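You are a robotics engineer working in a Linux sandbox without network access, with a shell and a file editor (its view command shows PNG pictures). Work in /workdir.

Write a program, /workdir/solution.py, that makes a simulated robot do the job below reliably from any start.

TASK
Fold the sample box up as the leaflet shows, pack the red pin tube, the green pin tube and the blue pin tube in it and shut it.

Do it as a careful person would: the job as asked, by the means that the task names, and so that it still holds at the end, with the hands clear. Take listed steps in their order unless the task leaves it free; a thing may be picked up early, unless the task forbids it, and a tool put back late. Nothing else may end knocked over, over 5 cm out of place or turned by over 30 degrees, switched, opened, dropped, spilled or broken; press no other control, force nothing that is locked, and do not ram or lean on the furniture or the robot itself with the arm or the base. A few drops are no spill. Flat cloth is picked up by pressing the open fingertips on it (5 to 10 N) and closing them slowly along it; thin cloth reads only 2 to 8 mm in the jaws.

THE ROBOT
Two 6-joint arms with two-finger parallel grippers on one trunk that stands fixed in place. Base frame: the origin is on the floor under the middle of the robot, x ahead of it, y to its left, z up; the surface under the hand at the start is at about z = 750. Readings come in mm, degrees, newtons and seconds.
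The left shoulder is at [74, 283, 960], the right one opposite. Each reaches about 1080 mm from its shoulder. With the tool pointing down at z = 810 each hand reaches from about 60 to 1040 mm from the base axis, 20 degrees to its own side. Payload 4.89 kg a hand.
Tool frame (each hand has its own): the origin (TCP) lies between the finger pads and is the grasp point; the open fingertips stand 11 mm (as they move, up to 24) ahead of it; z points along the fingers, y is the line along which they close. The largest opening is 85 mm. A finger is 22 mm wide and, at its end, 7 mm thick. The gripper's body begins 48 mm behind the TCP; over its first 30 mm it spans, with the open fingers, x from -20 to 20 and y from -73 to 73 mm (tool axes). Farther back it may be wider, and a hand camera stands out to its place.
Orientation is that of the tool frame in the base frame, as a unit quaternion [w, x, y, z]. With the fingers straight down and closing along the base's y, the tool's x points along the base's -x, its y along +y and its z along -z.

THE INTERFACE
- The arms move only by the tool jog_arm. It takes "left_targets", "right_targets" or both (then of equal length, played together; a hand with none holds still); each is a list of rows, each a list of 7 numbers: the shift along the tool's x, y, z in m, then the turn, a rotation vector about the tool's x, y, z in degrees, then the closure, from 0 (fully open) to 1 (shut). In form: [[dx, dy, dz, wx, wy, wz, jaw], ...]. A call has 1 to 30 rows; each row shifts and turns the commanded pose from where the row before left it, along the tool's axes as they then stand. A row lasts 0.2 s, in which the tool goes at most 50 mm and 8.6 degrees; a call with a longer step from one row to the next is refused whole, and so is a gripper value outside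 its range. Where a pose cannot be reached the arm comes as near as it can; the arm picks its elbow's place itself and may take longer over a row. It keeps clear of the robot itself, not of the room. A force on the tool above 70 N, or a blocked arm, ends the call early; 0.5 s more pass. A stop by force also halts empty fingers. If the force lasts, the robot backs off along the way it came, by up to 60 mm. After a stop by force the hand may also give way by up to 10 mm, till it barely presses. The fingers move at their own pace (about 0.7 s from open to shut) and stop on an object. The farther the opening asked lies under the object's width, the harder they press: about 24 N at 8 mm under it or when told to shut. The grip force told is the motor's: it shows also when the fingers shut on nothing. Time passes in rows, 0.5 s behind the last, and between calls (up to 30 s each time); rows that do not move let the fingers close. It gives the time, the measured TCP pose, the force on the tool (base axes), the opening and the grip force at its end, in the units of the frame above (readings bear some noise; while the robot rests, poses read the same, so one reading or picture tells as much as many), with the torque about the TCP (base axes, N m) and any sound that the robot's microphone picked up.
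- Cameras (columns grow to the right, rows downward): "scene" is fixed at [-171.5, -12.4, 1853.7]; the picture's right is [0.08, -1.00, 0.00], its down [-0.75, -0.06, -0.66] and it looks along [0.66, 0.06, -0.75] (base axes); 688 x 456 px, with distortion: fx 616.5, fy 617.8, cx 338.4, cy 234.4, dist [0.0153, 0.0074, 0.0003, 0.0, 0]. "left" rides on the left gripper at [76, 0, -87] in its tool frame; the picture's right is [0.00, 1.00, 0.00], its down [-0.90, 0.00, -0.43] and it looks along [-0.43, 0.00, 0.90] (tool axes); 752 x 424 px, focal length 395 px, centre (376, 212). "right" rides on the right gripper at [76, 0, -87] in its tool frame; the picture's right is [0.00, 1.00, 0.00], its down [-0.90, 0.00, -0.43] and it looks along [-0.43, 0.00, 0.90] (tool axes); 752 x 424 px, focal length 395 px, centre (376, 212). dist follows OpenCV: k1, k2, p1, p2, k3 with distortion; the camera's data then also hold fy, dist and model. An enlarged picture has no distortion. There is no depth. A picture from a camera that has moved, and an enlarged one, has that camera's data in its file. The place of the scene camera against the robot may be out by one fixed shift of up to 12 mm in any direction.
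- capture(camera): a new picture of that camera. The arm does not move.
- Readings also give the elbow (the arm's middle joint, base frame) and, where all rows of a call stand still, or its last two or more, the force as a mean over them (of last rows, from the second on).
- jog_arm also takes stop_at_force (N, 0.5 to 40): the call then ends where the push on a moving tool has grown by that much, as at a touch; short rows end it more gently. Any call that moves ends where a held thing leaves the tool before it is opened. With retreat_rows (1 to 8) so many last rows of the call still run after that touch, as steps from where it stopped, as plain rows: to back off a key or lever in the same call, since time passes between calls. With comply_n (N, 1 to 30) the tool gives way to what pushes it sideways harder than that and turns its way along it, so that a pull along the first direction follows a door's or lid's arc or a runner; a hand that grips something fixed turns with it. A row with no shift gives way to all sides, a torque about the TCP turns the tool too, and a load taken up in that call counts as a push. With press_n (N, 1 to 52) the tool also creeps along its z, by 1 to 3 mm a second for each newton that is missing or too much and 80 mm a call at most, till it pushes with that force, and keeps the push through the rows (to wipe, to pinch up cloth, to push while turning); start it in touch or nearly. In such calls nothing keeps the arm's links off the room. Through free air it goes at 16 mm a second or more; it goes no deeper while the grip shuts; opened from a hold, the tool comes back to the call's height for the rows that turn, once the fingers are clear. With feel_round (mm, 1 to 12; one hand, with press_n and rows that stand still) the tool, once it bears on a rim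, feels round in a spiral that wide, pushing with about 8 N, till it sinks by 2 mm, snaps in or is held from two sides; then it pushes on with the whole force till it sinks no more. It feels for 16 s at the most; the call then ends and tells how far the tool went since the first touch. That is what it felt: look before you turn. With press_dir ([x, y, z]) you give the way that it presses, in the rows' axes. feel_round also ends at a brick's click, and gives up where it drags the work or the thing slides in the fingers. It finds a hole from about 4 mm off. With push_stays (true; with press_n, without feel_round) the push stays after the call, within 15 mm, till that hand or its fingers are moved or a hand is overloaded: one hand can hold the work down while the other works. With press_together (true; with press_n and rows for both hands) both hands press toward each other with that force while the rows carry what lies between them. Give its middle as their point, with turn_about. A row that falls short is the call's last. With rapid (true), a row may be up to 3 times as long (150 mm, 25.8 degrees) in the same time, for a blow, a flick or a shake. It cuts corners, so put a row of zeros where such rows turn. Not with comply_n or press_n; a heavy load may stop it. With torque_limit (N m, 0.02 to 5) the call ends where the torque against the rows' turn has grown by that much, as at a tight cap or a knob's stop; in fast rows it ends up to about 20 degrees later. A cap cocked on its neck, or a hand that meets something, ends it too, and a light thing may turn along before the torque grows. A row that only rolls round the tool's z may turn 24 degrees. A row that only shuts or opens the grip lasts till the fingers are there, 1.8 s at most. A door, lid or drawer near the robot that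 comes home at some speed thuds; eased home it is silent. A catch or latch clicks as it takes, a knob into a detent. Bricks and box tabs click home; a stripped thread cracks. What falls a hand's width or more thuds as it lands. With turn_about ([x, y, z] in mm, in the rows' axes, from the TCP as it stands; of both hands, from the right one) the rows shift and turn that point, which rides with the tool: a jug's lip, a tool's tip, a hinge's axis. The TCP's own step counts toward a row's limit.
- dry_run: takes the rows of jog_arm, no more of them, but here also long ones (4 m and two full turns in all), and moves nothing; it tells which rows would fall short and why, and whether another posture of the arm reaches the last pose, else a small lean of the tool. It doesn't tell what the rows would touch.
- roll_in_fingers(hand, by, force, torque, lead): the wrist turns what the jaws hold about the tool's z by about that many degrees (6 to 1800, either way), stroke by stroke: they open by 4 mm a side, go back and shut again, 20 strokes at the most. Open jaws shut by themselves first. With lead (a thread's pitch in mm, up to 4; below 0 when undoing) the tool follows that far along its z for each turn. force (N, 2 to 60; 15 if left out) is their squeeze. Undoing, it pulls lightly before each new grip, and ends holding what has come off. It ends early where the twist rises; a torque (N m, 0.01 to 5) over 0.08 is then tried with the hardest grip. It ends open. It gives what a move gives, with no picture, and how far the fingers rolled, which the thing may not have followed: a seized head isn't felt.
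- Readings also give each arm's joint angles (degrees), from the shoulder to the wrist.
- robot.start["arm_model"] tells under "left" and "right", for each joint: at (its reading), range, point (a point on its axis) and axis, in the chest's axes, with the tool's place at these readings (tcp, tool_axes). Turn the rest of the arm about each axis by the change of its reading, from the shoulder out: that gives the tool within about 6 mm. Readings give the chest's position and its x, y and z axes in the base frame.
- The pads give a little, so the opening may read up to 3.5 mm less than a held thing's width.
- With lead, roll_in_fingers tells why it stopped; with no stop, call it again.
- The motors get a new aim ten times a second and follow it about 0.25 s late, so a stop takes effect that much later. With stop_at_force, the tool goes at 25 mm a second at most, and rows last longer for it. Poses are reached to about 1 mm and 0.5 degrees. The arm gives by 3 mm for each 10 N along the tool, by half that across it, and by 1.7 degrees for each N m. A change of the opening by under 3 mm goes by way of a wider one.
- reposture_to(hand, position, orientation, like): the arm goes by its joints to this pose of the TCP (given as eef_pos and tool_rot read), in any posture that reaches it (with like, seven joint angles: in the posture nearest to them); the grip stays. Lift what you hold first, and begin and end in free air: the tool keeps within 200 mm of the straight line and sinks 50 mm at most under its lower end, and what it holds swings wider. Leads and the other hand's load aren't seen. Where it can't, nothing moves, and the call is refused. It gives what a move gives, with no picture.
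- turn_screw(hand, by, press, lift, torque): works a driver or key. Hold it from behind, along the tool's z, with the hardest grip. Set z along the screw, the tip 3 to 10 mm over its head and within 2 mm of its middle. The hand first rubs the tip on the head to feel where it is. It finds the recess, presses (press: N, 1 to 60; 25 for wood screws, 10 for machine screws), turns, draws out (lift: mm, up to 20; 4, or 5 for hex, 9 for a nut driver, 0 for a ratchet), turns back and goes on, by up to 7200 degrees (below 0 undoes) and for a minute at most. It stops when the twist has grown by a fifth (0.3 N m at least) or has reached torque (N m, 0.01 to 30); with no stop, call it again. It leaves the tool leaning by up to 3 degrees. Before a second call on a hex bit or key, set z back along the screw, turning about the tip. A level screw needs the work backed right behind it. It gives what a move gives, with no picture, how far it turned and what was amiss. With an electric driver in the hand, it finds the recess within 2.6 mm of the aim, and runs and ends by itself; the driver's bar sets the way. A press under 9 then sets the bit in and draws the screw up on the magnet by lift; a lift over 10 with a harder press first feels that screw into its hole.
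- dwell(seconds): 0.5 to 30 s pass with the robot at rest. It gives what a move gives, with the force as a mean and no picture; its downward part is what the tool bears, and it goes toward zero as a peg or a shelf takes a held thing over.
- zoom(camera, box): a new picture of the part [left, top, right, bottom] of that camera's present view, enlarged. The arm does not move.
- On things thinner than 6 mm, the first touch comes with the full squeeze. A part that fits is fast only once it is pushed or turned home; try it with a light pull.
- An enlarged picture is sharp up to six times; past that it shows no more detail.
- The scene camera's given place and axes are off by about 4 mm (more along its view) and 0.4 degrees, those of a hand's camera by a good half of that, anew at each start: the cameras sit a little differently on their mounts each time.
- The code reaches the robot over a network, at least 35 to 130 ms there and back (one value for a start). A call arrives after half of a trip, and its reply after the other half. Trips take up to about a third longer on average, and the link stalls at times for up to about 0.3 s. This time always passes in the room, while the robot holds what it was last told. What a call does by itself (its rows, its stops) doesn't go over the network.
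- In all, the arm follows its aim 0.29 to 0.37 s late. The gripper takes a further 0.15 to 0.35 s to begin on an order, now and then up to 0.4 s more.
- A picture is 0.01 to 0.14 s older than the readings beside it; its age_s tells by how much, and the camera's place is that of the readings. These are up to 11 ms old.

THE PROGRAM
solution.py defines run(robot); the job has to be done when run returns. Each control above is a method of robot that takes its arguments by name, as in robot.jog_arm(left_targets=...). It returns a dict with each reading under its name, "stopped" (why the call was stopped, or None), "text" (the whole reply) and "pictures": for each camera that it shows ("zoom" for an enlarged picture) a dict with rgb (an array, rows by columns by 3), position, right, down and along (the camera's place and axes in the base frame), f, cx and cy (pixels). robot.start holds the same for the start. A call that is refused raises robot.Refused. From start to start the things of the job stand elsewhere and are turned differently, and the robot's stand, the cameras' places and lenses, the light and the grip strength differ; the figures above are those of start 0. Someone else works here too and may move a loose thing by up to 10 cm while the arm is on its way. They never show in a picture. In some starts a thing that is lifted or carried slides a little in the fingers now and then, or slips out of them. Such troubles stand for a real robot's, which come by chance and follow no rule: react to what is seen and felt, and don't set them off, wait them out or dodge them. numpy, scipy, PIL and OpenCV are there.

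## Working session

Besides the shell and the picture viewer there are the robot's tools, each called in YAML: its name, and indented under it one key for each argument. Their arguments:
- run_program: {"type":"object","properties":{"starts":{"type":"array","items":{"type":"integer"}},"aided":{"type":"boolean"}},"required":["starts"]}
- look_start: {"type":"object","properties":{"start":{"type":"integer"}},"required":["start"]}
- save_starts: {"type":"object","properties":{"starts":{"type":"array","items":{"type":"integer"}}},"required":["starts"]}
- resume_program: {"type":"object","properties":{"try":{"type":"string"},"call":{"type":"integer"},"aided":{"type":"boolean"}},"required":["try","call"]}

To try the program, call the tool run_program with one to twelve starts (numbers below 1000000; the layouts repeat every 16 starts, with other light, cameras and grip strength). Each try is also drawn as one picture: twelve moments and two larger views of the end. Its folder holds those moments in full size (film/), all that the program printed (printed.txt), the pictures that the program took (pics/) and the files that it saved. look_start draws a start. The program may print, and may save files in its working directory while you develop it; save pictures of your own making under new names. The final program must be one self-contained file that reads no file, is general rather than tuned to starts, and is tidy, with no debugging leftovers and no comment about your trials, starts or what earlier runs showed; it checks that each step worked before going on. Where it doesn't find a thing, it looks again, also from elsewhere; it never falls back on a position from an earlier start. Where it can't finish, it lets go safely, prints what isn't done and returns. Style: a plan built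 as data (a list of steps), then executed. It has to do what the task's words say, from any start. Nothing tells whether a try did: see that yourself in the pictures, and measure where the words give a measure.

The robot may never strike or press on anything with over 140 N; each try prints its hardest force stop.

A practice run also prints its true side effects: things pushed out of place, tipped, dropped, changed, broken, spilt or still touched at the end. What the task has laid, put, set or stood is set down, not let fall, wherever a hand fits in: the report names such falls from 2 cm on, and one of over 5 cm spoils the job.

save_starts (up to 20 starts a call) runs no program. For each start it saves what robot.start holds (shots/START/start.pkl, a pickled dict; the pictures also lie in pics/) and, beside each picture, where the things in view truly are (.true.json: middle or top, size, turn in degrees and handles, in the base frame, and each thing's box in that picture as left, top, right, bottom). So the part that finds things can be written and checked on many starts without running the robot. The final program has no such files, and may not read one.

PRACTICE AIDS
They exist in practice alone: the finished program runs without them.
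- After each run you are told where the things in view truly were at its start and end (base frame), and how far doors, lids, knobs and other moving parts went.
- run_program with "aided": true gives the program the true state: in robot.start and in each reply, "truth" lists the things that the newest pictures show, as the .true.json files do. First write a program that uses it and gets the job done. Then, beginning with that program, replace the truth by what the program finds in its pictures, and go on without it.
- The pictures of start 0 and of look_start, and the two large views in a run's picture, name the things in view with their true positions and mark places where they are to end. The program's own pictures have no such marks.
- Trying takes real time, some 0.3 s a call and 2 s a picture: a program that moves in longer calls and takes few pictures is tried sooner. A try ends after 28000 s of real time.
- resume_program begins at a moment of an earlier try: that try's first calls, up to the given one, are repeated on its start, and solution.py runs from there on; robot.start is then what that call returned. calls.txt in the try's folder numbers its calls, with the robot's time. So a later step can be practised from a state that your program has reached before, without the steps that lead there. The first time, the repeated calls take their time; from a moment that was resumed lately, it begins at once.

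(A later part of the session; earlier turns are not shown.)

```bash
cd /workdir; cat src/p1.py src/p2.py
```

```text
"""Fold the sample box, pack the three pin tubes in it and shut it.

Lengths are in mm, angles in degrees and poses are 4 x 4 matrices. A path is a
list of (tool pose, finger gap) pairs. The box frame has its origin on the table
under the middle of the base, x along the long side and y toward the lid.
"""
import itertools
import re
from collections import namedtuple
from contextlib import suppress
from functools import partial

import cv2
import numpy as np
from scipy.optimize import least_squares
from scipy.spatial import cKDTree
from scipy.spatial.transform import Rotation

TABLE = 750.0
UP = np.array([0.0, 0.0, 1.0])
X_AXIS = np.array([1.0, 0.0, 0.0])
Y_AXIS = np.array([0.0, 1.0, 0.0])


class Trouble(Exception):
    """A step cannot go on as planned."""


# ---------------------------------------------------------------- geometry

def unit(v):
    return np.asarray(v, float) / np.linalg.norm(v)


def cross(a, b):
    return np.array([a[1] * b[2] - a[2] * b[1], a[2] * b[0] - a[0] * b[2], a[0] * b[1] - a[1] * b[0]])


def heading(angle):
    return np.array([np.cos(np.radians(angle)), np.sin(np.radians(angle))])


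def bearing(v):
    return np.degrees(np.arctan2(v[1], v[0]))


def wrap(angle):
    return (angle + 180) % 360 - 180


def spin(vector):
    return cv2.Rodrigues(np.radians(np.asarray(vector, float)))[0]


def turn_between(a, b):
    return Rotation.from_matrix(a[:3, :3].T @ b[:3, :3]).as_rotvec(degrees=True)


def pose(position=(0, 0, 0), axes=np.eye(3)):
    m = np.eye(4)
    m[:3, :3], m[:3, 3] = axes, position
    return m


def planar(x, y, yaw=0.0, z=0.0):
    return pose((x, y, z), spin(UP * yaw))


def lifted(m, height):
    return pose(UP * height) @ m


def carried(m, points):
    return np.asarray(points, float) @ m[:3, :3].T + m[:3, 3]


def seen_from(m, points):
    return (np.asarray(points, float) - m[:3, 3]) @ m[:3, :3]


def axes_of(z, x):
    z = unit(z)
    x = unit(x - z * (z @ x))
    return np.array([x, cross(z, x), z]).T


def leaning(azimuth, tilt):
    """Tool z when the wrist leans toward the azimuth."""
    cos, sin = heading(tilt)
    return -np.array([*(heading(azimuth) * sin), cos])


def with_point_at(position, axes, point):
    return pose(np.asarray(position, float) - axes @ point, axes)


ROLLS = np.array([np.eye(4), planar(0, 0, 180)])


def placed(path, frame, roll=ROLLS[0]):
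    return [(frame @ m @ roll, gap) for m, gap in path]


def some(items, count):
    return [items[i] for i in np.unique(np.linspace(0, len(items) - 1, count).round().astype(int))]


# ---------------------------------------------------------------- the robot's shape

SIGN = {"left": 1, "right": -1}
OTHER = {"left": "right", "right": "left"}
SHOULDER = {hand: np.array([60.0, 420.0 * s, 960.0]) for hand, s in SIGN.items()}
UPPER_ARM, FOREARM, WRIST_OFFSET, WRIST_LINK, HAND_LENGTH = 425.0, 392.0, 134.0, 100.0, 242.0
OPEN = 85.0
GAP_STEP = 4.0  # the fingers make smaller changes by way of a wider opening
FINGER_HALF_WIDTH = 11.0
FINGER_PROFILE = ((0.0, 0.0), (4.9, 0.0), (12.3, 7.5))  # (out from the pad, back from the tip)
ASIDE = {hand: pose((430, 400 * s, 1080), axes_of(-UP, -X_AXIS)) for hand, s in SIGN.items()}

Posture = namedtuple("Posture", "reach margin roll link spheres")


def tip_length(gap):
    """How far the fingertips stand ahead of the TCP."""
    return np.sqrt(57.1 ** 2 - (gap / 2 - 6) ** 2) - 33.0


TIP = np.array([0.0, 0.0, tip_length(0)])
TIP_CORNERS = np.array([(x * half, y * out, -back) for x in (-1, 1) for y in (-1, 1)
                        for half, (out, back) in zip((FINGER_HALF_WIDTH, 7), FINGER_PROFILE[1:])])


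def hand_spheres(gap):
    tip, half = tip_length(gap), gap / 2
    finger = np.array([(0, half + 3, tip - 9, 11), (0, half + 5, tip - 28, 13), (0, half + 17, tip - 46, 17),
                       (0, 0.3 * gap + 36, tip - 67, 18), (0, 0.12 * gap + 52, -62 - 0.28 * gap, 17),
                       (0, 20, -85, 25)])
    body = [(0, 0, -62, 25), (0, 0, -120, 41), (0, 0, -160, 41), (0, 0, -200, 42), (0, 0, -242, 48),
            (0, 0, -270, 42), (-40, 0, -100, 25), (82, 0, -98, 24), (55, 0, -110, 12)]
    return np.vstack([finger, finger * (1, -1, 1, 1), body])


def posture(hand, m, gap=0.0):
    """The elbow-up posture for a tool pose: spare reach, least spare of all limits, and covering spheres."""
    s, z, shoulder = SIGN[hand], m[:3, 2], SHOULDER[hand]
    wrist = m[:3, 3] - HAND_LENGTH * z
    span = (wrist - shoulder)[:2]
    skew = np.degrees(np.arcsin(min(1.0, WRIST_OFFSET / np.hypot(*span))))
    ahead = np.array([*heading(bearing(span) + s * skew), 0])
    across = cross(UP, ahead)
    link = unit(cross(z, across))
    knuckle = wrist - WRIST_LINK * link
    end = knuckle + s * WRIST_OFFSET * across
    length = np.linalg.norm(end - shoulder)
    along = min(UPPER_ARM, (length ** 2 + UPPER_ARM ** 2 - FOREARM ** 2) / (2 * length))
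    line = (end - shoulder) / length
    elbow = shoulder + along * line + np.sqrt(max(0.0, UPPER_ARM ** 2 - along ** 2)) * cross(line, across)
    roll = bearing((-link @ m[:3, 0], link @ m[:3, 1]))
    reach = min(UPPER_ARM + FOREARM - 5 - length, length - 150)
    margin = min(reach, 175 - abs(roll), 78 - abs(np.degrees(np.arcsin(z @ across))))
    arm = [((knuckle + wrist) / 2, 42), (knuckle, 48), (knuckle - 25 * s * across, 42), ((knuckle + end) / 2, 42),
           (end, 48), (elbow, 62), (elbow - 138 * s * across, 65)]
    arm += [(elbow + (end - elbow) * k / 7, 42) for k in range(1, 7)]
    spheres = hand_spheres(gap)
    spheres[:, :3] = carried(m, spheres[:, :3])
    return Posture(reach, margin, roll, link, np.vstack([spheres, [(*p, r) for p, r in arm]]))


def clearance(a, b):
    return (np.linalg.norm(a[:, None, :3] - b[None, :, :3], axis=2) - a[:, None, 3] - b[None, :, 3]).min()


def hand_distance(m, points):
    """Least distance from a shut hand, taken as rounded slabs, to the points."""
    if len(points) == 0:
        return np.inf
    slabs = np.array([  # x range, two (|y|, z) ends, radius
        (-11, 11, 3, 21, 3, -11, 3), (-7, 7, 8, 13, 8, -16, 4.8), (-14.5, 14.5, 7, -20, 26, -25, 7),
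        (-17.5, 17.5, 26, -25, 54, -60, 7), (-19.5, 19.5, 9, -30, 13, -76, 6), (-12, 12, 0, -66, 15, -85, 22),
        (-10, 10, 30, -80, 54, -60, 8), (-37.5, 37.5, 0, -135, 0, -260, 37.5), (-30, 30, 0, -108, 30, -108, 8),
        (-53, -28, 0, -96, 0, -104, 18), (63, 100, 0, -95, 0, -100, 17)])
    local = seen_from(m, points)
    offset = np.c_[abs(local[:, 1]), local[:, 2]][:, None] - slabs[:, 2:4]
    run = slabs[:, 4:6] - slabs[:, 2:4]
    share = np.clip((offset * run).sum(-1) / (run * run).sum(-1), 0, 1)
    radial = np.linalg.norm(offset - share[..., None] * run, axis=-1) - slabs[:, 6]
    axial = np.maximum(slabs[:, 0] - local[:, :1], local[:, :1] - slabs[:, 1])
    return np.hypot(np.maximum(radial, 0), np.maximum(axial, 0)).min()


def glide(hand, a, b):
    """Poses on the straight line from a to b that roll the way the wrist's range allows."""
    first, last = posture(hand, a).roll, posture(hand, b).roll
    count = int(max(abs(last - first) / 15, np.linalg.norm(a[:3, 3] - b[:3, 3]) / 75)) + 1
    poses = []
    for share in np.arange(1, count) / count:
        position, z = a[:3, 3] + (b - a)[:3, 3] * share, unit(a[:3, 2] + (b - a)[:3, 2] * share)
        link = posture(hand, pose(position, axes_of(z, X_AXIS))).link
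        poses.append(pose(position, axes_of(z, -link)) @ planar(0, 0, first + (last - first) * share))
    return poses + [b]


def jog_row(a, b, gap):
    closure = np.clip(1 - GAP_STEP * round(gap / GAP_STEP) / OPEN, 0, 1)
    return [float(v) for v in (*seen_from(a, b[:3, 3]) / 1000, *turn_between(a, b), closure)]


class Arms:
    """Turns paths into jog rows and keeps track of the commanded poses."""

    def __init__(self, robot):
        self.robot = robot
        self.reading = robot.dwell(seconds=0.5)
        self.aim = {hand: self.measured(hand) for hand in SIGN}
        self.gap = {hand: float(np.clip(self.opening(hand), 0, OPEN)) for hand in SIGN}
        self.clicks = 0

    def measured(self, hand):
        w, x, y, z = self.reading[hand + "_tool_rot"]
        return pose(self.reading[hand + "_eef_pos"], Rotation.from_quat([x, y, z, w]).as_matrix())

    def opening(self, hand):
        return self.reading[hand + "_finger_gap"]

    def force(self, hand):
        return np.array(self.reading[hand + "_force"])

    def spheres(self, hand):
        return posture(hand, self.aim[hand], self.gap[hand]).spheres

    def note(self, reading):
        self.reading = reading
        self.clicks += sum(line.count("click") for line in reading["text"].splitlines() if line.startswith("heard"))

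    def wait(self, seconds):
        self.note(self.robot.dwell(seconds=seconds))

    def grip(self, hand, gap):
        self.move({hand: [(self.aim[hand], gap)] * 3})

    def shift(self, hand, by, step=8):
        self.move({hand: [(pose(by) @ self.aim[hand], self.gap[hand])] * 2}, step)

    def settle(self, hand):
        """In free air, drop the error that has built up between the aim and the true pose."""
        here = self.measured(hand)
        if np.linalg.norm(turn_between(here, self.aim[hand])) < 0.6:
            here[:3, :3] = self.aim[hand][:3, :3]
        self.aim[hand] = here

    def would_meet(self, hand, path):
        """Whether the robot finds its other arm in the way of a path."""
        path = some(path, 30)
        rows = [jog_row(a, *b) for a, b in zip([self.aim[hand]] + [m for m, _ in path], path)]
        return "other arm" in self.robot.dry_run(**{hand + "_targets": rows})["text"]

    def subdivided(self, paths, step, turn):
        now = {hand: (self.aim[hand], self.gap[hand]) for hand in paths}
        rows = []
        for i in range(max(map(len, paths.values()))):
            goal = {hand: path[min(i, len(path) - 1)] for hand, path in paths.items()}
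            legs = {hand: ((goal[hand][0] - m)[:3, 3], turn_between(m, goal[hand][0]), goal[hand][1] - gap)
                    for hand, (m, gap) in now.items()}
            count = 1 + int(max(max(np.linalg.norm(shift) / step, np.linalg.norm(twist) / turn)
                                for shift, twist, _ in legs.values()))
            for share in np.arange(1, count + 1) / count:
                rows.append({hand: (pose(shift * share) @ now[hand][0] @ pose(axes=spin(twist * share)),
                                    now[hand][1] + widen * share) for hand, (shift, twist, widen) in legs.items()})
            now = goal
        return rows

    def move(self, paths, step=40, turn=8, carrying=False, **options):
        """Plays the hands' paths together. Returns whether they were followed to the end.

        Card that slides out from between the fingers stops the robot; unless carrying, the paths then go on.
        """
        rows = self.subdivided(paths, step, turn)
        while rows:
            targets = {hand + "_targets": [] for hand in rows[0]}
            for row in rows[:30]:
                for hand, (m, gap) in row.items():
                    targets[hand + "_targets"].append(jog_row(self.aim[hand], m, gap))
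                    self.aim[hand], self.gap[hand] = m, gap
            self.note(self.robot.jog_arm(**targets, **options))
            why = self.reading["stopped"]
            if not why:
                rows = rows[30:]
                continue
            idle = {hand: (self.aim[hand], self.gap[hand]) for hand in SIGN}
            self.aim = {hand: self.measured(hand) for hand in SIGN}
            if carrying or "left the tool" not in why:
                return False
            rest = rows[int((re.findall(r"row (\d+)", why) or [30])[0]):] or rows[-1:]
            rows = self.subdivided({hand: [row.get(hand, idle[hand]) for row in rest] for hand in SIGN}, step, turn)
        return True


# ---------------------------------------------------------------- the box

CARD = 3.0
HALF_LENGTH, HALF_WIDTH = 96.5, 56.6
SIDE, WALL, WALL_TOP, INNER_WALL, LID, WING, FLAP = 37.6, 38.0, 6.7, 35.6, 102.9, 29.7, 28.9
RIM = WALL + CARD
BLANK_MIDDLE = np.array([0.0, 43.0, 0.0])
TUBE_LENGTH, TUBE_WIDTH = 160.0, 20.0
SLEEVE = ((-10.0, 78.0), (-9.5, 9.5), (0.0, 17.0))  # the coloured half, within its rounded edges

Panel = namedtuple("Panel", "parent hinge outline")


def mirrored(points):
    return [(-x, y) for x, y in reversed(points)]


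def build_panels():
    """The flat blank. A hinge frame has x pointing from the crease out over its panel."""
    def panel(parent, x, y, direction, outline):
        return Panel(parent, planar(x, y, direction), np.array(outline, float))

    def across(parent, y, half):
        return panel(parent, 0, y, 90 * np.sign(y), half + mirrored(half))

    panels = {
        "base": across(None, 0, [(96.5, -56.6), (96.5, 56.6)]),
        "front wall": across("base", -56.6, [(97.8, -94.7), (97.8, -56.6)]),
        "wall top": across("front wall", -94.7, [(93, -101.4), (93.2, -94.7)]),
        "inner wall": across("wall top", -101.4, [(35.7, -137), (37.3, -140), (68.5, -140), (70.5, -137),
                                                  (90.5, -137), (93, -101.4)]),
        "back wall": across("base", 56.6, [(96.3, 56.6), (96.3, 94.6)]),
        "lid": across("back wall", 94.6, [(92.6, 94.6), (92.6, 197.5)]),
        "flap": across("lid", 197.5, [(87, 197.5), (76, 226.4)])}
    for end, s, turned in (("right", 1, list), ("left", -1, mirrored)):
        side = end + " side"
        panels[side] = panel("base", 96.5 * s, 0, 90 - 90 * s,
                             turned([(96.5, -54.5), (134.2, -54.5), (134.2, 54.5), (96.5, 54.5)]))
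        panels[end + " front ear"] = panel(side, 116 * s, -53.1, -90, turned(
            [(99.5, -53.1), (99.5, -102), (122.3, -102), (132.3, -82.5), (132.3, -53.1)]))
        panels[end + " back ear"] = panel(side, 116 * s, 53.1, 90, turned(
            [(99.5, 53.1), (132.3, 53.1), (132.3, 79), (122.3, 98.5), (99.5, 98.5)]))
        panels[end + " wing"] = panel("lid", 92 * s, 155, 90 - 90 * s, turned(
            [(92, 101.3), (99, 102.7), (106, 108), (113, 117), (121.7, 133), (121.7, 178.5), (92, 190)]))
    return panels


def rim_samples(outline, spacing=4.0):
    """Points along an anticlockwise outline, and the outward normals there."""
    points, normals = [], []
    for a, b in zip(outline, np.roll(outline, -1, axis=0)):
        count = int(np.linalg.norm(b - a) / spacing) + 1
        points += [(*(a + (b - a) * (k + 0.5) / count), 0) for k in range(count)]
        normals += [unit([b[1] - a[1], a[0] - b[0], 0])] * count
    return np.array(points), np.array(normals)


def face_samples(outline, spacing=9.0):
    grid = itertools.product(*(np.arange(lo + 6, hi, spacing) for lo, hi in zip(outline.min(0), outline.max(0))))
    inside = [(x, y, 0) for x, y in grid if cv2.pointPolygonTest(np.float32(outline), (x, y), True) > 3]
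    return np.vstack([rim_samples(outline)[0], np.reshape(inside, (-1, 3))])


def cut_edges(name):
    """The sides of a panel's outline that do not lie along a crease."""
    hinges = [panel.hinge for other, panel in PANELS.items() if name in (other, panel.parent)]
    corners = np.c_[PANELS[name].outline, np.zeros(len(PANELS[name].outline))]
    sides = np.stack([corners, np.roll(corners, -1, axis=0)], axis=1)
    return sides[[all(abs(seen_from(hinge, side)[:, 0]).max() > 1.6 for hinge in hinges) for side in sides]]


PANELS = build_panels()
CUTS = {name: cut_edges(name) for name in PANELS}
RIMS = {name: rim_samples(panel.outline) for name, panel in PANELS.items()}
FACES = {name: face_samples(panel.outline) for name, panel in PANELS.items()}


class Box(namedtuple("Box", "place angles")):
    """Where the box lies (x, y, yaw) and how far each crease is folded."""

    @property
    def frame(self):
        return planar(*self.place, z=TABLE)

    @property
    def middle(self):
        return carried(self.frame, BLANK_MIDDLE)

    def at(self, place):
        return Box(np.array(place, float), self.angles)

    def centred(self, middle, yaw):
        return self.at((*(middle[:2] - (spin(UP * yaw) @ BLANK_MIDDLE)[:2]), yaw))

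    def folded(self, angles):
        return Box(self.place, {**self.angles, **angles})

    def panel_poses(self):
        poses = {"base": lifted(self.frame, CARD / 2)}
        for name, (parent, hinge, _) in PANELS.items():
            if parent:
                crease, fold = hinge[:3, 3], spin(-hinge[:3, 1] * self.angles[name])
                poses[name] = poses[parent] @ with_point_at(crease, fold, crease)
        return poses

    def points(self):
        return np.vstack([carried(m, FACES[name]) for name, m in self.panel_poses().items()])

    def raised_points(self):
        points = self.points()
        return points[points[:, 2] > TABLE + 7]

    def faces(self):
        return [carried(m, np.c_[PANELS[name].outline, np.full(len(PANELS[name].outline), z)])
                for name, m in self.panel_poses().items() for z in (-CARD / 2, CARD / 2)]


FLAT = Box(np.zeros(3), dict.fromkeys(PANELS, 0.0))
```

```bash
cd /workdir; cat src/p3.py src/p4.py
```

```text
# ---------------------------------------------------------------- seeing

CAMERA = np.array([76.0, 0.0, -87.0])
COLOURS = ("red", "green", "blue")


def viewpoint(target, offset, behind):
    """Tool pose that puts the camera at target + offset, looking past the open fingers at the target."""
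    axes = axes_of(-np.asarray(offset, float), np.array([*heading(behind), 0])) @ spin(Y_AXIS * 21)
    return with_point_at(np.add(target, offset), axes, CAMERA)


def sample(image, pixels):
    pixels = np.float32(pixels)
    values = cv2.remap(image, pixels.reshape(len(pixels), -1, 2), None, cv2.INTER_LINEAR)
    return values.reshape(pixels.shape[:-1] + image.shape[2:])


class Picture:
    """A hand camera's picture, balanced so that the table is grey."""

    def __init__(self, hand, data, mounts, spheres):
        self.hand, self.mounts = hand, mounts
        self.nominal = pose(data["position"], axes_of(data["along"], np.array(data["right"])))
        self.focal, self.centre = data["f"], np.array([data["cx"], data["cy"]]) - 0.5
        self.shape = data["rgb"].shape[:2]
        self.free = np.zeros(self.shape, np.float32)
        self.free[2:-2, 2:-2] = 1
        for sphere, depth in zip(spheres, seen_from(self.nominal, spheres[:, :3])[:, 2]):
            if depth > sphere[3] + 20:
                u, v = self.project(sphere[:3])
                cv2.circle(self.free, (int(u), int(v)), int(self.focal * 1.22 * sphere[3] / depth), 0, -1)
        rgb = cv2.GaussianBlur(np.float32(data["rgb"]), (0, 0), 0.6) + 6
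        ratio = rgb[self.free > 0][::7]
        ratio = ratio / ratio[:, 1:2]
        warmth = ratio[:, 0] / ratio[:, 2]
        self.rgb = rgb / np.median(ratio[warmth < np.percentile(warmth, 45)], axis=0)
        red, green, blue = np.log(self.rgb).transpose(2, 0, 1)
        self.warmth, self.tint, self.light = red - blue, green - (red + blue) / 2, green
        self.card = np.clip((self.warmth - 0.1) / 0.2, 0, 1) * (self.tint > -0.03) * (self.tint < 0.2)
        contrast = cv2.morphologyEx(self.light, cv2.MORPH_GRADIENT, np.ones((3, 3), np.uint8))
        self.edges = np.clip((cv2.GaussianBlur(contrast, (0, 0), 0.8) - 0.06) / 0.3, 0, 1)

    @property
    def camera(self):
        mount = self.mounts[self.hand]
        return self.nominal @ pose(mount[:3], spin(mount[3:]))

    def project(self, points):
        local = seen_from(self.camera, points)
        return self.focal * local[..., :2] / np.maximum(local[..., 2:], 20) + self.centre

    def on_plane(self, pixels, height):
        camera = self.camera
        rays = np.c_[(np.asarray(pixels, float) - self.centre) / self.focal, np.ones(len(pixels))] @ camera[:3, :3].T
        return camera[:3, 3] + rays * (height - camera[2, 3]) / np.minimum(rays[:, 2:], -0.05)

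    def silhouette(self, faces):
        mask = np.zeros(self.shape, np.float32)
        corners = np.int32(self.project(np.vstack(faces)) * 16)
        for face in np.split(corners, np.cumsum([len(face) for face in faces])[:-1]):
            cv2.fillPoly(mask, [face], 1, cv2.LINE_8, 4)
        return mask


def table_grid(middle, half, cell):
    steps = np.arange(-half, half + cell / 2, cell)
    x, y = np.meshgrid(middle[0] + steps, middle[1] + steps, indexing="ij")
    return np.dstack([x, y, np.full(x.shape, TABLE + CARD)])


def search_box(pictures, box, radius):
    """Coarse place of a box with known folds: card inside its outline, none just outside."""
    cell, half = 5.0, 260
    grid = table_grid(box.middle, radius + half, cell)
    maps = [sample((2 * p.card - 1) * p.free, p.project(grid)) for p in pictures]
    patches = [p.project(table_grid(box.middle, half, cell)) for p in pictures]
    found = []
    for yaw in range(-180, 180, 3):
        faces, score = box.centred(box.middle, yaw).faces(), 0
        for picture, seen, patch in zip(pictures, maps, patches):
            inside = sample(picture.silhouette(faces), patch)
            band = np.ones((9, 9), np.uint8)
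            template = 2 * inside - cv2.dilate(inside, band) - 0.7 * cv2.erode(inside, band)
            score = score + cv2.matchTemplate(seen, template, cv2.TM_CCORR)
        i, j = np.unravel_index(score.argmax(), score.shape)
        found.append((score[i, j], yaw, box.middle[:2] + cell * np.array([i, j]) - radius))
    _, yaw, middle = max(found, key=lambda item: item[0])
    return box.centred(middle, yaw)


def match_outline(picture, box, span):
    """Pairs points of the box's outline with the card's edge in the picture.

    Returns the points (per panel, in the flat blank), the edge pixels, the outline's normals
    there, and how many points were in view.
    """
    mask, offsets = picture.silhouette(box.faces()), np.arange(-span - 2, span + 2.1, 0.5)
    excess = np.float32(picture.rgb[..., 0] - picture.rgb[..., 2]) * (picture.tint > -0.05)
    points, pixels, directions, in_view = {}, [np.zeros((0, 2))], [np.zeros((0, 2))], 0
    for name, m in box.panel_poses().items():
        rim, outward = RIMS[name]
        at, ahead, out, over = picture.project(carried(m, [rim, rim + np.cross(UP, outward), rim + outward, rim + UP]))
        normal = (ahead - at)[:, ::-1] * (1, -1)
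        normal *= (np.sign(((out - at) * normal).sum(1)) / (np.linalg.norm(normal, axis=1) + 1e-9))[:, None]
        face = np.sign(((over - at) * normal).sum(1))[:, None] * CARD / 2
        lines = (at + (over - at) * face)[:, None] + offsets[:, None] * normal[:, None]
        shown = (sample(mask, lines[:, offsets >= 1.5]).max(1) < 0.6) & (sample(picture.free, lines).min(1) > 0.9)
        profile, card = sample(excess, lines), sample(picture.card, lines)
        drop = (profile[:, 2:-6] - profile[:, 6:-2]) * (card[:, :-8] > 0.5) * (card[:, 8:] < 0.5)
        good = shown & (drop.max(1) > 8)
        weight = np.maximum(drop[good] - 0.6 * drop[good].max(1, keepdims=True), 0)
        pixels.append((lines[good, 4:-4] * weight[..., None]).sum(1) / weight.sum(1, keepdims=True))
        points[name] = (rim + UP * face)[good]
        directions.append(normal[good])
        in_view += shown.sum()
    return points, np.vstack(pixels), np.vstack(directions), in_view


def refine_box(pictures, box, calibrate=False):
    """Fits place and folds to the card's outline. Returns the box and the share of its outline that fits.

    With calibrate, the cameras' places on their mounts are fitted too.
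    """
    creases = [name for name, angle in box.angles.items() if angle]
    mounts, hands = pictures[0].mounts, list(SIGN) if calibrate else []
    prior = np.r_[box.place, [box.angles[name] for name in creases], np.zeros(6 * len(hands))]
    spread = np.r_[30, 30, 10, np.full(len(creases), 3.0), [1, 1, 1, 0.15, 0.15, 0.15] * len(hands)]

    def unpacked(values):
        mounts.update(zip(hands, values[3 + len(creases):].reshape(-1, 6)))
        return box.at(values[:3]).folded(dict(zip(creases, values[3:])))

    def misses(values):
        poses, parts = unpacked(values).panel_poses(), [(values - prior) / spread]
        for picture, (points, pixels, normals, _) in zip(pictures, matches):
            model = picture.project(np.vstack([carried(poses[name], p) for name, p in points.items()]))
            parts.append(((model - pixels) * normals).sum(1))
        return np.concatenate(parts)

    values = prior
    for span in (10, 5, 3):
        matches = [match_outline(picture, unpacked(values), span) for picture in pictures]
        values = least_squares(misses, values, loss="cauchy", f_scale=span / 4, x_scale="jac", max_nfev=15).x
    fitting = (abs(misses(values)[len(prior):]) < 1.5).sum()
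    return box.at(unpacked(values).place), fitting / max(60, sum(match[3] for match in matches))


def agreement(picture, box):
    """How well a box explains a picture: plain card on its faces and contrast along its visible cut edges."""
    camera, nearest, gains = picture.camera, np.zeros(picture.shape, np.float32), np.zeros(picture.shape, np.float32)
    for name, m in box.panel_poses().items():
        corners = picture.project(PANELS[name].outline @ m[:3, :2].T + m[:3, 3])
        low, high = (np.clip(p, 0, picture.shape[::-1]).astype(int) for p in (corners.min(0) - 3, corners.max(0) + 4))
        if min(high - low) < 1:
            continue
        window = np.s_[low[1]:high[1], low[0]:high[0]]
        kind = np.zeros((high - low)[::-1], np.uint8)
        cv2.fillPoly(kind, [np.int32((corners - low) * 16)], 1, cv2.LINE_8, 4)
        cv2.polylines(kind, list(np.int32((picture.project(carried(m, CUTS[name])) - low) * 16)), False, 2, 2, shift=4)
        plane = camera[:3, :3].T @ m[:3, 2] / (m[:3, 2] @ (m - camera)[:3, 3] + 1e-6)
        rows, columns = ((i - centre) / picture.focal for i, centre in zip(np.ogrid[window], picture.centre[::-1]))
        nearness = plane[0] * columns + plane[1] * rows + plane[2] + 1e-5 * kind
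        shown = (kind > 0) & (nearness > nearest[window])
        card, edges = picture.card[window], picture.edges[window]
        np.copyto(gains[window], np.where(kind == 1, 2 * card - 1 - 1.5 * edges, card + 4 * edges - 2), where=shown)
        np.copyto(nearest[window], nearness, where=shown)
    return float((gains * picture.free).sum())


def likeliest(pictures, boxes):
    return max(boxes, key=lambda box: sum(agreement(picture, box) for picture in pictures))


def fit_folds(pictures, box, touched):
    """The box with the touched creases, and those next to them, folded as the pictures show them."""
    ranges = {"front wall": [{"front wall": wall, "wall top": 0.4 * bend, "inner wall": 0.6 * bend}
                             for wall in range(0, 91, 9) for bend in (*range(0, 131, 13), 180)],
              "back wall": [{"back wall": wall, "lid": lid} for wall in range(0, 91, 9) for lid in range(0, 100, 9)],
              "wall top": [], "inner wall": [], "lid": []}
    creases = [name for name, panel in PANELS.items() if name in touched or panel.parent in touched]
    for name in creases:
        options = ranges.get(name, [{name: angle} for angle in range(-16, 130, 4)])
        box = likeliest(pictures, [box, *map(box.folded, options)])
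    creases += sorted({PANELS[name].parent for name in touched} - {"base", *creases})
    for step, name in itertools.product((6, 6, 3, 3, 1.5), creases):
        countered = [()] + [(child,) for child in creases if PANELS[child].parent == name and child in ranges]
        options = [{name: box.angles[name] + turn, **{child: box.angles[child] - 1.3 * turn for child in children}}
                   for turn in (-step, step) for children in countered]
        box = likeliest(pictures, [box, *map(box.folded, options)])
    return box


def fit_lid(pictures, box):
    """The box with its lid where the print on it lines up in two pictures, or None if it does so nowhere."""
    grid = np.array([[(x, y, -CARD / 2) for x in range(-84, 85, 2)] for y in range(102, 191, 2)])

    def likeness(guess):
        patches = [sample(p.light, p.project(carried(guess.panel_poses()["lid"], grid))) for p in pictures]
        a, b = ((cv2.GaussianBlur(patch, (0, 0), 1) - cv2.GaussianBlur(patch, (0, 0), 3)).ravel() for patch in patches)
        return 2 * a @ b / (a @ a + b @ b + 1e-5 * len(a))

    guesses = [box.folded({"back wall": 87, "lid": lid, "flap": 87}) for lid in range(70, 103)]
    best = max(guesses, key=likeness)
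    return best if likeness(best) > 0.55 else None


class Leaflet:
    """The leaflet's stand. Its frame has x along the foot, to the robot's left, and y over the free table."""

    DEPTH, HEIGHT = 195.0, 270.0

    def __init__(self, ends, start):
        self.frame = planar(*ends.mean(0), bearing(ends[1] - ends[0]), TABLE)
        self.half = np.linalg.norm(ends[1] - ends[0]) / 2
        if seen_from(self.frame, start)[1] < 0:
            self.frame = self.frame @ ROLLS[1]

    def clearance(self, spheres):
        """From the stand, taken as a wedge, and from the wall that may be right behind it."""
        x, y, z = seen_from(self.frame, spheres[:, :3]).T
        front = np.maximum((y * self.HEIGHT + z * self.DEPTH) / np.hypot(self.HEIGHT, self.DEPTH), z - self.HEIGHT)
        stand = np.hypot(np.maximum(front, 0), np.maximum(abs(x) - self.half, 0))
        return (np.minimum(stand, y + self.DEPTH - 20) - spheres[:, 3]).min()


def find_leaflet(pictures, box):
    """The foot is the white edge that all views put at the same place on the table and that faces the box."""
    cell = 3.0
    grid = table_grid(box.middle, 660, cell)
    white, views = 0, 0
    for picture in pictures:
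        on_card = (picture.silhouette(box.faces()) * picture.free) > 0
        if on_card.sum() < 500:
            continue
        bright = picture.light > np.median(picture.light[on_card]) + 0.08
        paper = np.float32(bright & (abs(picture.warmth) < 0.16))
        pixels = picture.project(grid)
        white = white + sample(paper * picture.free, pixels)
        views = views + sample(picture.free, pixels)
    agreed = np.uint8((white > 0.65 * views) & (views > 1.5))
    agreed = cv2.morphologyEx(agreed, cv2.MORPH_CLOSE, np.ones((3, 3), np.uint8))
    bare = np.float32((white < 0.35 * views) & (views > 0.5))
    edge = np.argwhere(agreed > cv2.erode(agreed, np.ones((3, 3), np.uint8)))
    if len(edge) < 50:
        return None
    offsets = grid[edge[:, 0], edge[:, 1], :2] - box.middle[:2]
    foot = offsets[:0]
    for direction in range(-180, 180):
        normal = heading(direction)
        near = offsets[sample(bare, (edge - 3 * normal)[:, ::-1]) > 0.9]
        counts = np.histogram(near @ normal, np.arange(120, 520, 2.0))[0]
        line = near[abs(near @ normal - 121 - 2 * np.convolve(counts, np.ones(3), "same").argmax()) < 4]
        foot = max(foot, line, key=len)
    if len(foot) * cell < 200:
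        return None
    along = np.linalg.svd(foot - foot.mean(0), full_matrices=False)[2][0]
    spots = np.sort((foot - foot.mean(0)) @ along)
    spots = max(np.split(spots, np.flatnonzero(np.diff(spots) > 60) + 1), key=len)
    return Leaflet(box.middle[:2] + foot.mean(0) + np.outer(spots[[0, -1]], along), box.middle)


def tube_mask(picture, colour):
    red, green, blue = np.log(picture.rgb).transpose(2, 0, 1)
    lead = {"red": red - green - 0.2, "green": green - np.maximum(red, blue) + 0.1, "blue": blue - red - 0.1}[colour]
    if colour == "blue":
        lead = lead * (blue > green + 0.1)
    return np.uint8(lead > 0.27)


def find_tube(picture, colour, floor=TABLE):
    """A tube's frame on the floor under its middle, x toward the coloured half, and a cost for the sighting."""
    mask = cv2.morphologyEx(tube_mask(picture, colour), cv2.MORPH_CLOSE, np.ones((5, 5), np.uint8))
    blobs = cv2.findContours(mask, cv2.RETR_EXTERNAL, cv2.CHAIN_APPROX_NONE)[0]
    blobs = sorted((blob[:, 0] for blob in blobs if cv2.contourArea(blob) > 12), key=len, reverse=True)
    if not blobs:
        return None
    flats = [picture.on_plane(blob, floor + 0.75 * TUBE_WIDTH)[:, :2] for blob in blobs]
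    near = [np.linalg.norm(flat.mean(0) - flats[0].mean(0)) < np.ptp(SLEEVE[0]) for flat in flats]
    rim, flat = (np.vstack(list(itertools.compress(parts, near))) for parts in (blobs, flats))
    if sample(picture.free, rim).min() < 0.9:
        return None
    sleeve = np.array(list(itertools.product(*SLEEVE)))
    directions, eye = heading(np.arange(0, 360, 6)), picture.camera[:3, 3]
    extent, pixel = (rim @ directions).max(0), np.linalg.norm(eye - (*flat.mean(0), floor)) / picture.focal

    def misses(place):
        frame = planar(*place, z=floor)
        on_near_face = sleeve[:, 1] * (seen_from(frame, eye)[1] - sleeve[:, 1]) > 0
        shown = sleeve[on_near_face | (sleeve[:, 0] > 0) | (sleeve[:, 2] > 0)]
        miss = (picture.project(carried(frame, shown)) @ directions).max(0) - extent
        return miss - np.clip(miss.mean(), 0, 1.5)

    def streaks(fit):
        """How plainly the bare half, with its pin, shows as streaks along the tube."""
        strip = [[(x, y, TUBE_WIDTH / 2) for y in np.arange(-9, 9.1, 1.5)] for x in range(-66, -14, 3)]
        steps = np.diff(sample(picture.light, picture.project(carried(planar(*fit.x, z=floor), strip))), axis=1)
        return abs(np.median(steps, axis=0)).sum()

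    axis = np.linalg.svd(flat - flat.mean(0), full_matrices=False)[2][0]
    worse, fit = sorted((least_squares(misses, [*(flat.mean(0) - way * sleeve[:, 0].mean()), bearing(way)])
                         for way in (axis, -axis)), key=streaks)
    error = np.sqrt(np.mean(fit.fun ** 2)) * pixel
    if error > 3:
        return None
    return planar(*fit.x, z=floor), pixel + error + 0.2 / (streaks(fit) - streaks(worse) + 0.01)
# ---------------------------------------------------------------- strokes
# Fold paths are drawn in a hinge frame's (x, z) plane. A lean tips the wrist outward, along +x.

# One hand pins the card at one of the spots, aiming press mm too deep. The other, in one of the rolls, follows
# the legs (paths), waits for dwell seconds and takes the way back. After that the creases should stand as in folds.
Stroke = namedtuple("Stroke", "legs back spots press folds dwell rolls", defaults=(0, ROLLS))

DOWN = axes_of(-UP, X_AXIS)
FRONT, BACK = PANELS["front wall"].hinge, PANELS["back wall"].hinge
RIDGE = -HALF_WIDTH + WALL_TOP / 2
BASE_SPOTS = [(x * half, y, CARD) for y, half in ((15, 45), (35, 45), (46, 25)) for x in (0, -1, 1)]
STRADDLE = 76.0


def on_card(*legs):
    """A point on the outer face of a chain of panels, each given as (length, fold)."""
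    point, angle = np.array([0, CARD / 2]), 0
    for length, fold in legs:
        angle += fold
        point = point + length * heading(angle)
    return point + CARD / 2 * heading(angle - 90)


def standing(point, axes):
    """A shut hand with its tip over the point and its lowest corner at the point's height."""
    return with_point_at(point - UP * (TIP_CORNERS @ axes[2]).min(), axes, TIP)


def nudge(point, lean):
    """A shut hand with the leading corner of its tip at the point."""
    axes = axes_of(leaning(0, lean), X_AXIS)
    return with_point_at((point[0], 0, point[1]), axes, TIP - FINGER_HALF_WIDTH * X_AXIS), 0.0


def astride(point, lean, gap, out=0.0):
    """An open hand, closing across the crease, with the leading finger's tip at the point."""
    axes = axes_of(leaning(0, lean), Y_AXIS)
    return with_point_at((point[0], 0, point[1]), axes, (0, -gap / 2 - out, tip_length(gap))), gap


def panel_length(name):
    return seen_from(PANELS[name].hinge, RIMS[name][0])[:, 0].max()


def pin_spots(name):
    """Spots on the parent panel that are in line with a push on this panel."""
    distances = {"side": (136, 120), "wing": (122, 105), "flap": (72,)}[name.split()[-1]]
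    return carried(PANELS[name].hinge, [(-distance, 0, CARD) for distance in distances])


def prise(length, attempt, onward=()):
    """Legs that press on a flat panel's edge and take it up by friction, in two bites, and push on from there."""
    radius, legs = length - 7.5 - min(attempt, 2), []
    for angles in ((3, 6, 9, 12, 16, 20, 25, 30, 36, 42), (3, 7, 12, 18, 24, 30, 36, 42, 48, 54)):
        push = [(length + 7, 8)] + [(length + 7, 0)] * 3 + [(x, 0) for x in (length + 2, length - 3, radius, radius)]
        lift = [on_card((radius, angle)) for angle in (0, 0, *angles, angles[-1])]
        legs += [push, lift + [(length + 7, lift[-1][1])]]
    legs[-1][-1:-1] = onward
    return [[nudge(point, -1) for point in leg] for leg in legs]


def sweep(length, first, top, lean=10):
    """Carries a panel's raised edge round on the finger's face."""
    shaft, points = heading(90 - lean), []
    for angle in (*np.arange(first, top, 9), top):
        point = on_card((length, angle)) - 6.5 * shaft if angle < 90 - lean else on_card((length - 6.5, angle))
        lowest = 2 * FINGER_HALF_WIDTH * shaft[0] + 2
        points.append(np.array([point[0] - np.interp(angle, (40, 80), (3, 1)), max(point[1], lowest)]))
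    return [nudge(p, lean) for p in [*(points[0] + [(11, 8), (11, 6), (11, 3), (9, 0), (3, 0)]), *points]]


def crease(name, now, top, dwell, rest, attempt):
    """Overfolds a panel to top, so that it springs back to rest."""
    length, hinge = panel_length(name), PANELS[name].hinge
    legs = prise(length, attempt) * int(now < 22) + [sweep(length, np.clip(now - 20, 15, 50), top)]
    back = sweep(length, rest - 30, top)[-2::-1]
    return Stroke([placed(leg, hinge) for leg in legs], placed(back, hinge), pin_spots(name), 16, {name: rest}, dwell)


def swing_ear(name, top):
    """Leads an ear of a standing side round into the tray."""
    sx, sy = np.sign(PANELS[name].hinge[:2, 3])

    def directions(angle):
        cos, sin = heading(angle)
        return np.array([-sx * sin, sy * cos, 0]), np.array([sx * cos, sy * sin, 0])

    def behind_ear(angle):
        along, out = directions(angle)
        axes = axes_of(-0.14 * out - UP, directions(top)[1])
        root = np.array([HALF_LENGTH * sx, PANELS[name].hinge[1, 3], np.interp(angle, (0, 60), (8, 12))])
        return standing(root + 36 * along + (CARD / 2 + (TIP_CORNERS @ axes.T @ -out).max()) * out, axes), 0.0

    spots = [(-40 * sx, y, CARD) for y in (0, 25, -25)] + [(0, -25 * sy, CARD)]
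    return Stroke([[behind_ear(angle) for angle in (*np.arange(-45, top, 10), top, top, top)]],
                  [behind_ear(angle) for angle in np.linspace(top - 15, 60, 7)], spots, 6, {name: 84}, 1)


def straighten(name, inward):
    """Pushes a side upright again once its ears are in."""
    path = placed([nudge((x, 22), -1) for x in (25, 12, -inward, -inward)], PANELS[name].hinge)
    return Stroke([path], path[::-1], pin_spots(name), 10, {name: 85}, 5)


def raise_front_wall(wall, bend, attempt):
    """Takes up the inner wall, creases it, and lifts the front wall by the foot of it."""
    level = [(x, 23) for x in (12, 7, 2, -2, -2, -2)]  # a level push keeps the wall top flat
    legs = prise(INNER_WALL, attempt, level) * int(2 * wall + bend < 22) + [sweep(INNER_WALL, 15, 100)] * int(bend < 35)
    arc = [nudge(on_card((52, angle)), 30) for angle in np.linspace(14.5, 96, 16)]
    lift = placed([nudge((78, 30), 10)] + [nudge((76, z), 30) for z in (22, 19, 16, 13)] + arc, FRONT)
    return Stroke([placed(leg, PANELS["inner wall"].hinge) for leg in legs] + [lift],
                  placed([*arc[-2:-7:-2], nudge((55, 48), 30)], FRONT), BASE_SPOTS, 17,
                  {"front wall": 42, "wall top": 5, "inner wall": 45}, 4)


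def spanning(lead, rear):
    """An open hand with a fingertip at each of two points."""
    return astride(lead, -bearing(rear - lead), np.linalg.norm(rear - lead))


def roll_front_wall(wall, bend):
    """The rear finger stands the creased wall up and backs it while the other rolls the inner wall down."""
    def backing(rear, gap, lean):
        return spanning(rear + gap * heading(180 - lean), rear)

    if bend < 68:  # the leading finger lifts the wall by its inner wall
        arc = [np.array([75, 37])] + [on_card(leg) for leg in np.linspace((52, 45), (60, 102), 12)]
        path = [astride(lead, np.interp(lead[1], (37, 58), (33, 60)), 40) for lead in arc]
    else:  # the inner wall is hooked over already, and the leading finger passes above it
        arc = [on_card((26, angle)) for angle in np.linspace(max(wall - 8, 25), 87, 10)]
        arc = [np.array([62, arc[0][1]])] + arc
        path = [backing(rear, 68, np.interp(rear[1], (10, 22), (42, 60))) for rear in arc]
        path += [backing(arc[-1], gap, 60) for gap in (68, 62, 56, 50, 45, 40, 40)]
    leads = [(-18, 60), (-21, 56), (-23, 52), (-24, 48), *np.linspace((-24, 44), (-20, 11), 12)]
    path += [spanning(np.array(lead), np.array([1.5, np.interp(lead[1], (11, 60), (11, 27))])) for lead in leads]
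    rear = np.array([1.5, 11])
    path += [backing(rear, gap, 0) for gap in (21, 21, 21, 18, 15, 12)] + [astride((-WALL_TOP / 2, 12), 0, 0)] * 9
    back = [backing(rear + (0, 3), gap, 0) for gap in (12, 12, 20, 30, 40, 50, 50, 50)]
    off_centre = FRONT @ planar(0, 25)
    return Stroke([placed(path, off_centre)], placed(back, off_centre), BASE_SPOTS, 16,
                  {"front wall": 90, "wall top": 90, "inner wall": 90}, rolls=ROLLS[:1])


def on_lid(wall, lid, distance):
    return on_card((WALL, wall), (distance, lid))


def on_flap(wall, lid, flap, distance):
    return on_card((WALL, wall), (LID, lid), (distance, flap))


def raise_lid():
    """Gets under the creased flap and stands the back wall up by it."""
    folds = [(wall, np.interp(wall, (0, 12, 60), (0, 13, 30))) for wall in (2, *range(6, 91, 6))] + [(90, 36), (90, 42)]
    points = [(170, 10), (150, 10), (144, 10)] + [on_flap(*fold, 62, 8) - 2 * heading(sum(fold)) for fold in folds]
    path = placed([nudge(p, 22) for p in points], BACK)
    return Stroke([path], path[:-12:-1], [(0, RIDGE, RIM)], 12, {"back wall": 46, "lid": 19}, 1)


def tip_lid(wall, lid, distance):
    """The leading finger of a wide open hand against the raised lid."""
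    lean, normal = 32, heading(wall + lid - 90)
    bulk = max((out * heading(-lean) - back * heading(90 - lean)) @ normal for out, back in FINGER_PROFILE)
    return astride(on_lid(wall, lid, distance) + bulk * normal, lean, STRADDLE)


def straddle_lid(ajar, behind=-1.0):
    """One finger backs the back wall while the other holds the lid so many degrees from shut."""
    rear = np.array([behind, 30])
    front = min((on_lid(89, 91 - ajar, distance) for distance in np.arange(50, 80, 0.1)),
                key=lambda point: abs(np.linalg.norm(point - rear) - STRADDLE))
    return astride(front, -bearing(rear - front), STRADDLE)


def bring_lid_over():
    stages = ((40, 15, 85), (50, 22, 85), (62, 28, 85), (75, 32, 75), (85, 34, 70), (90, 36, 70))
    return Stroke([placed([tip_lid(*stage) for stage in stages], BACK)], [], [(0, RIDGE, RIM)], 10,
                  {"back wall": 90, "lid": 42})


def bend_flap(ajar, flap, shift=(0, 0)):
    """A shut hand, coming from the front, against the flap of the lid that is held ajar."""
    x, z = on_flap(89, 91 - ajar, flap, FLAP - 6) + shift
    return placed([nudge((-x, z), 15)], ROLLS[1])[0]


def leaning_poses(spots, tilts):
    for spot, azimuth, tilt, sign in itertools.product(spots, range(0, 360, 20), tilts, (1, -1)):
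        z = leaning(azimuth, tilt)
        yield standing(np.array(spot, float), axes_of(z, sign * cross(z, UP))), tilt
```

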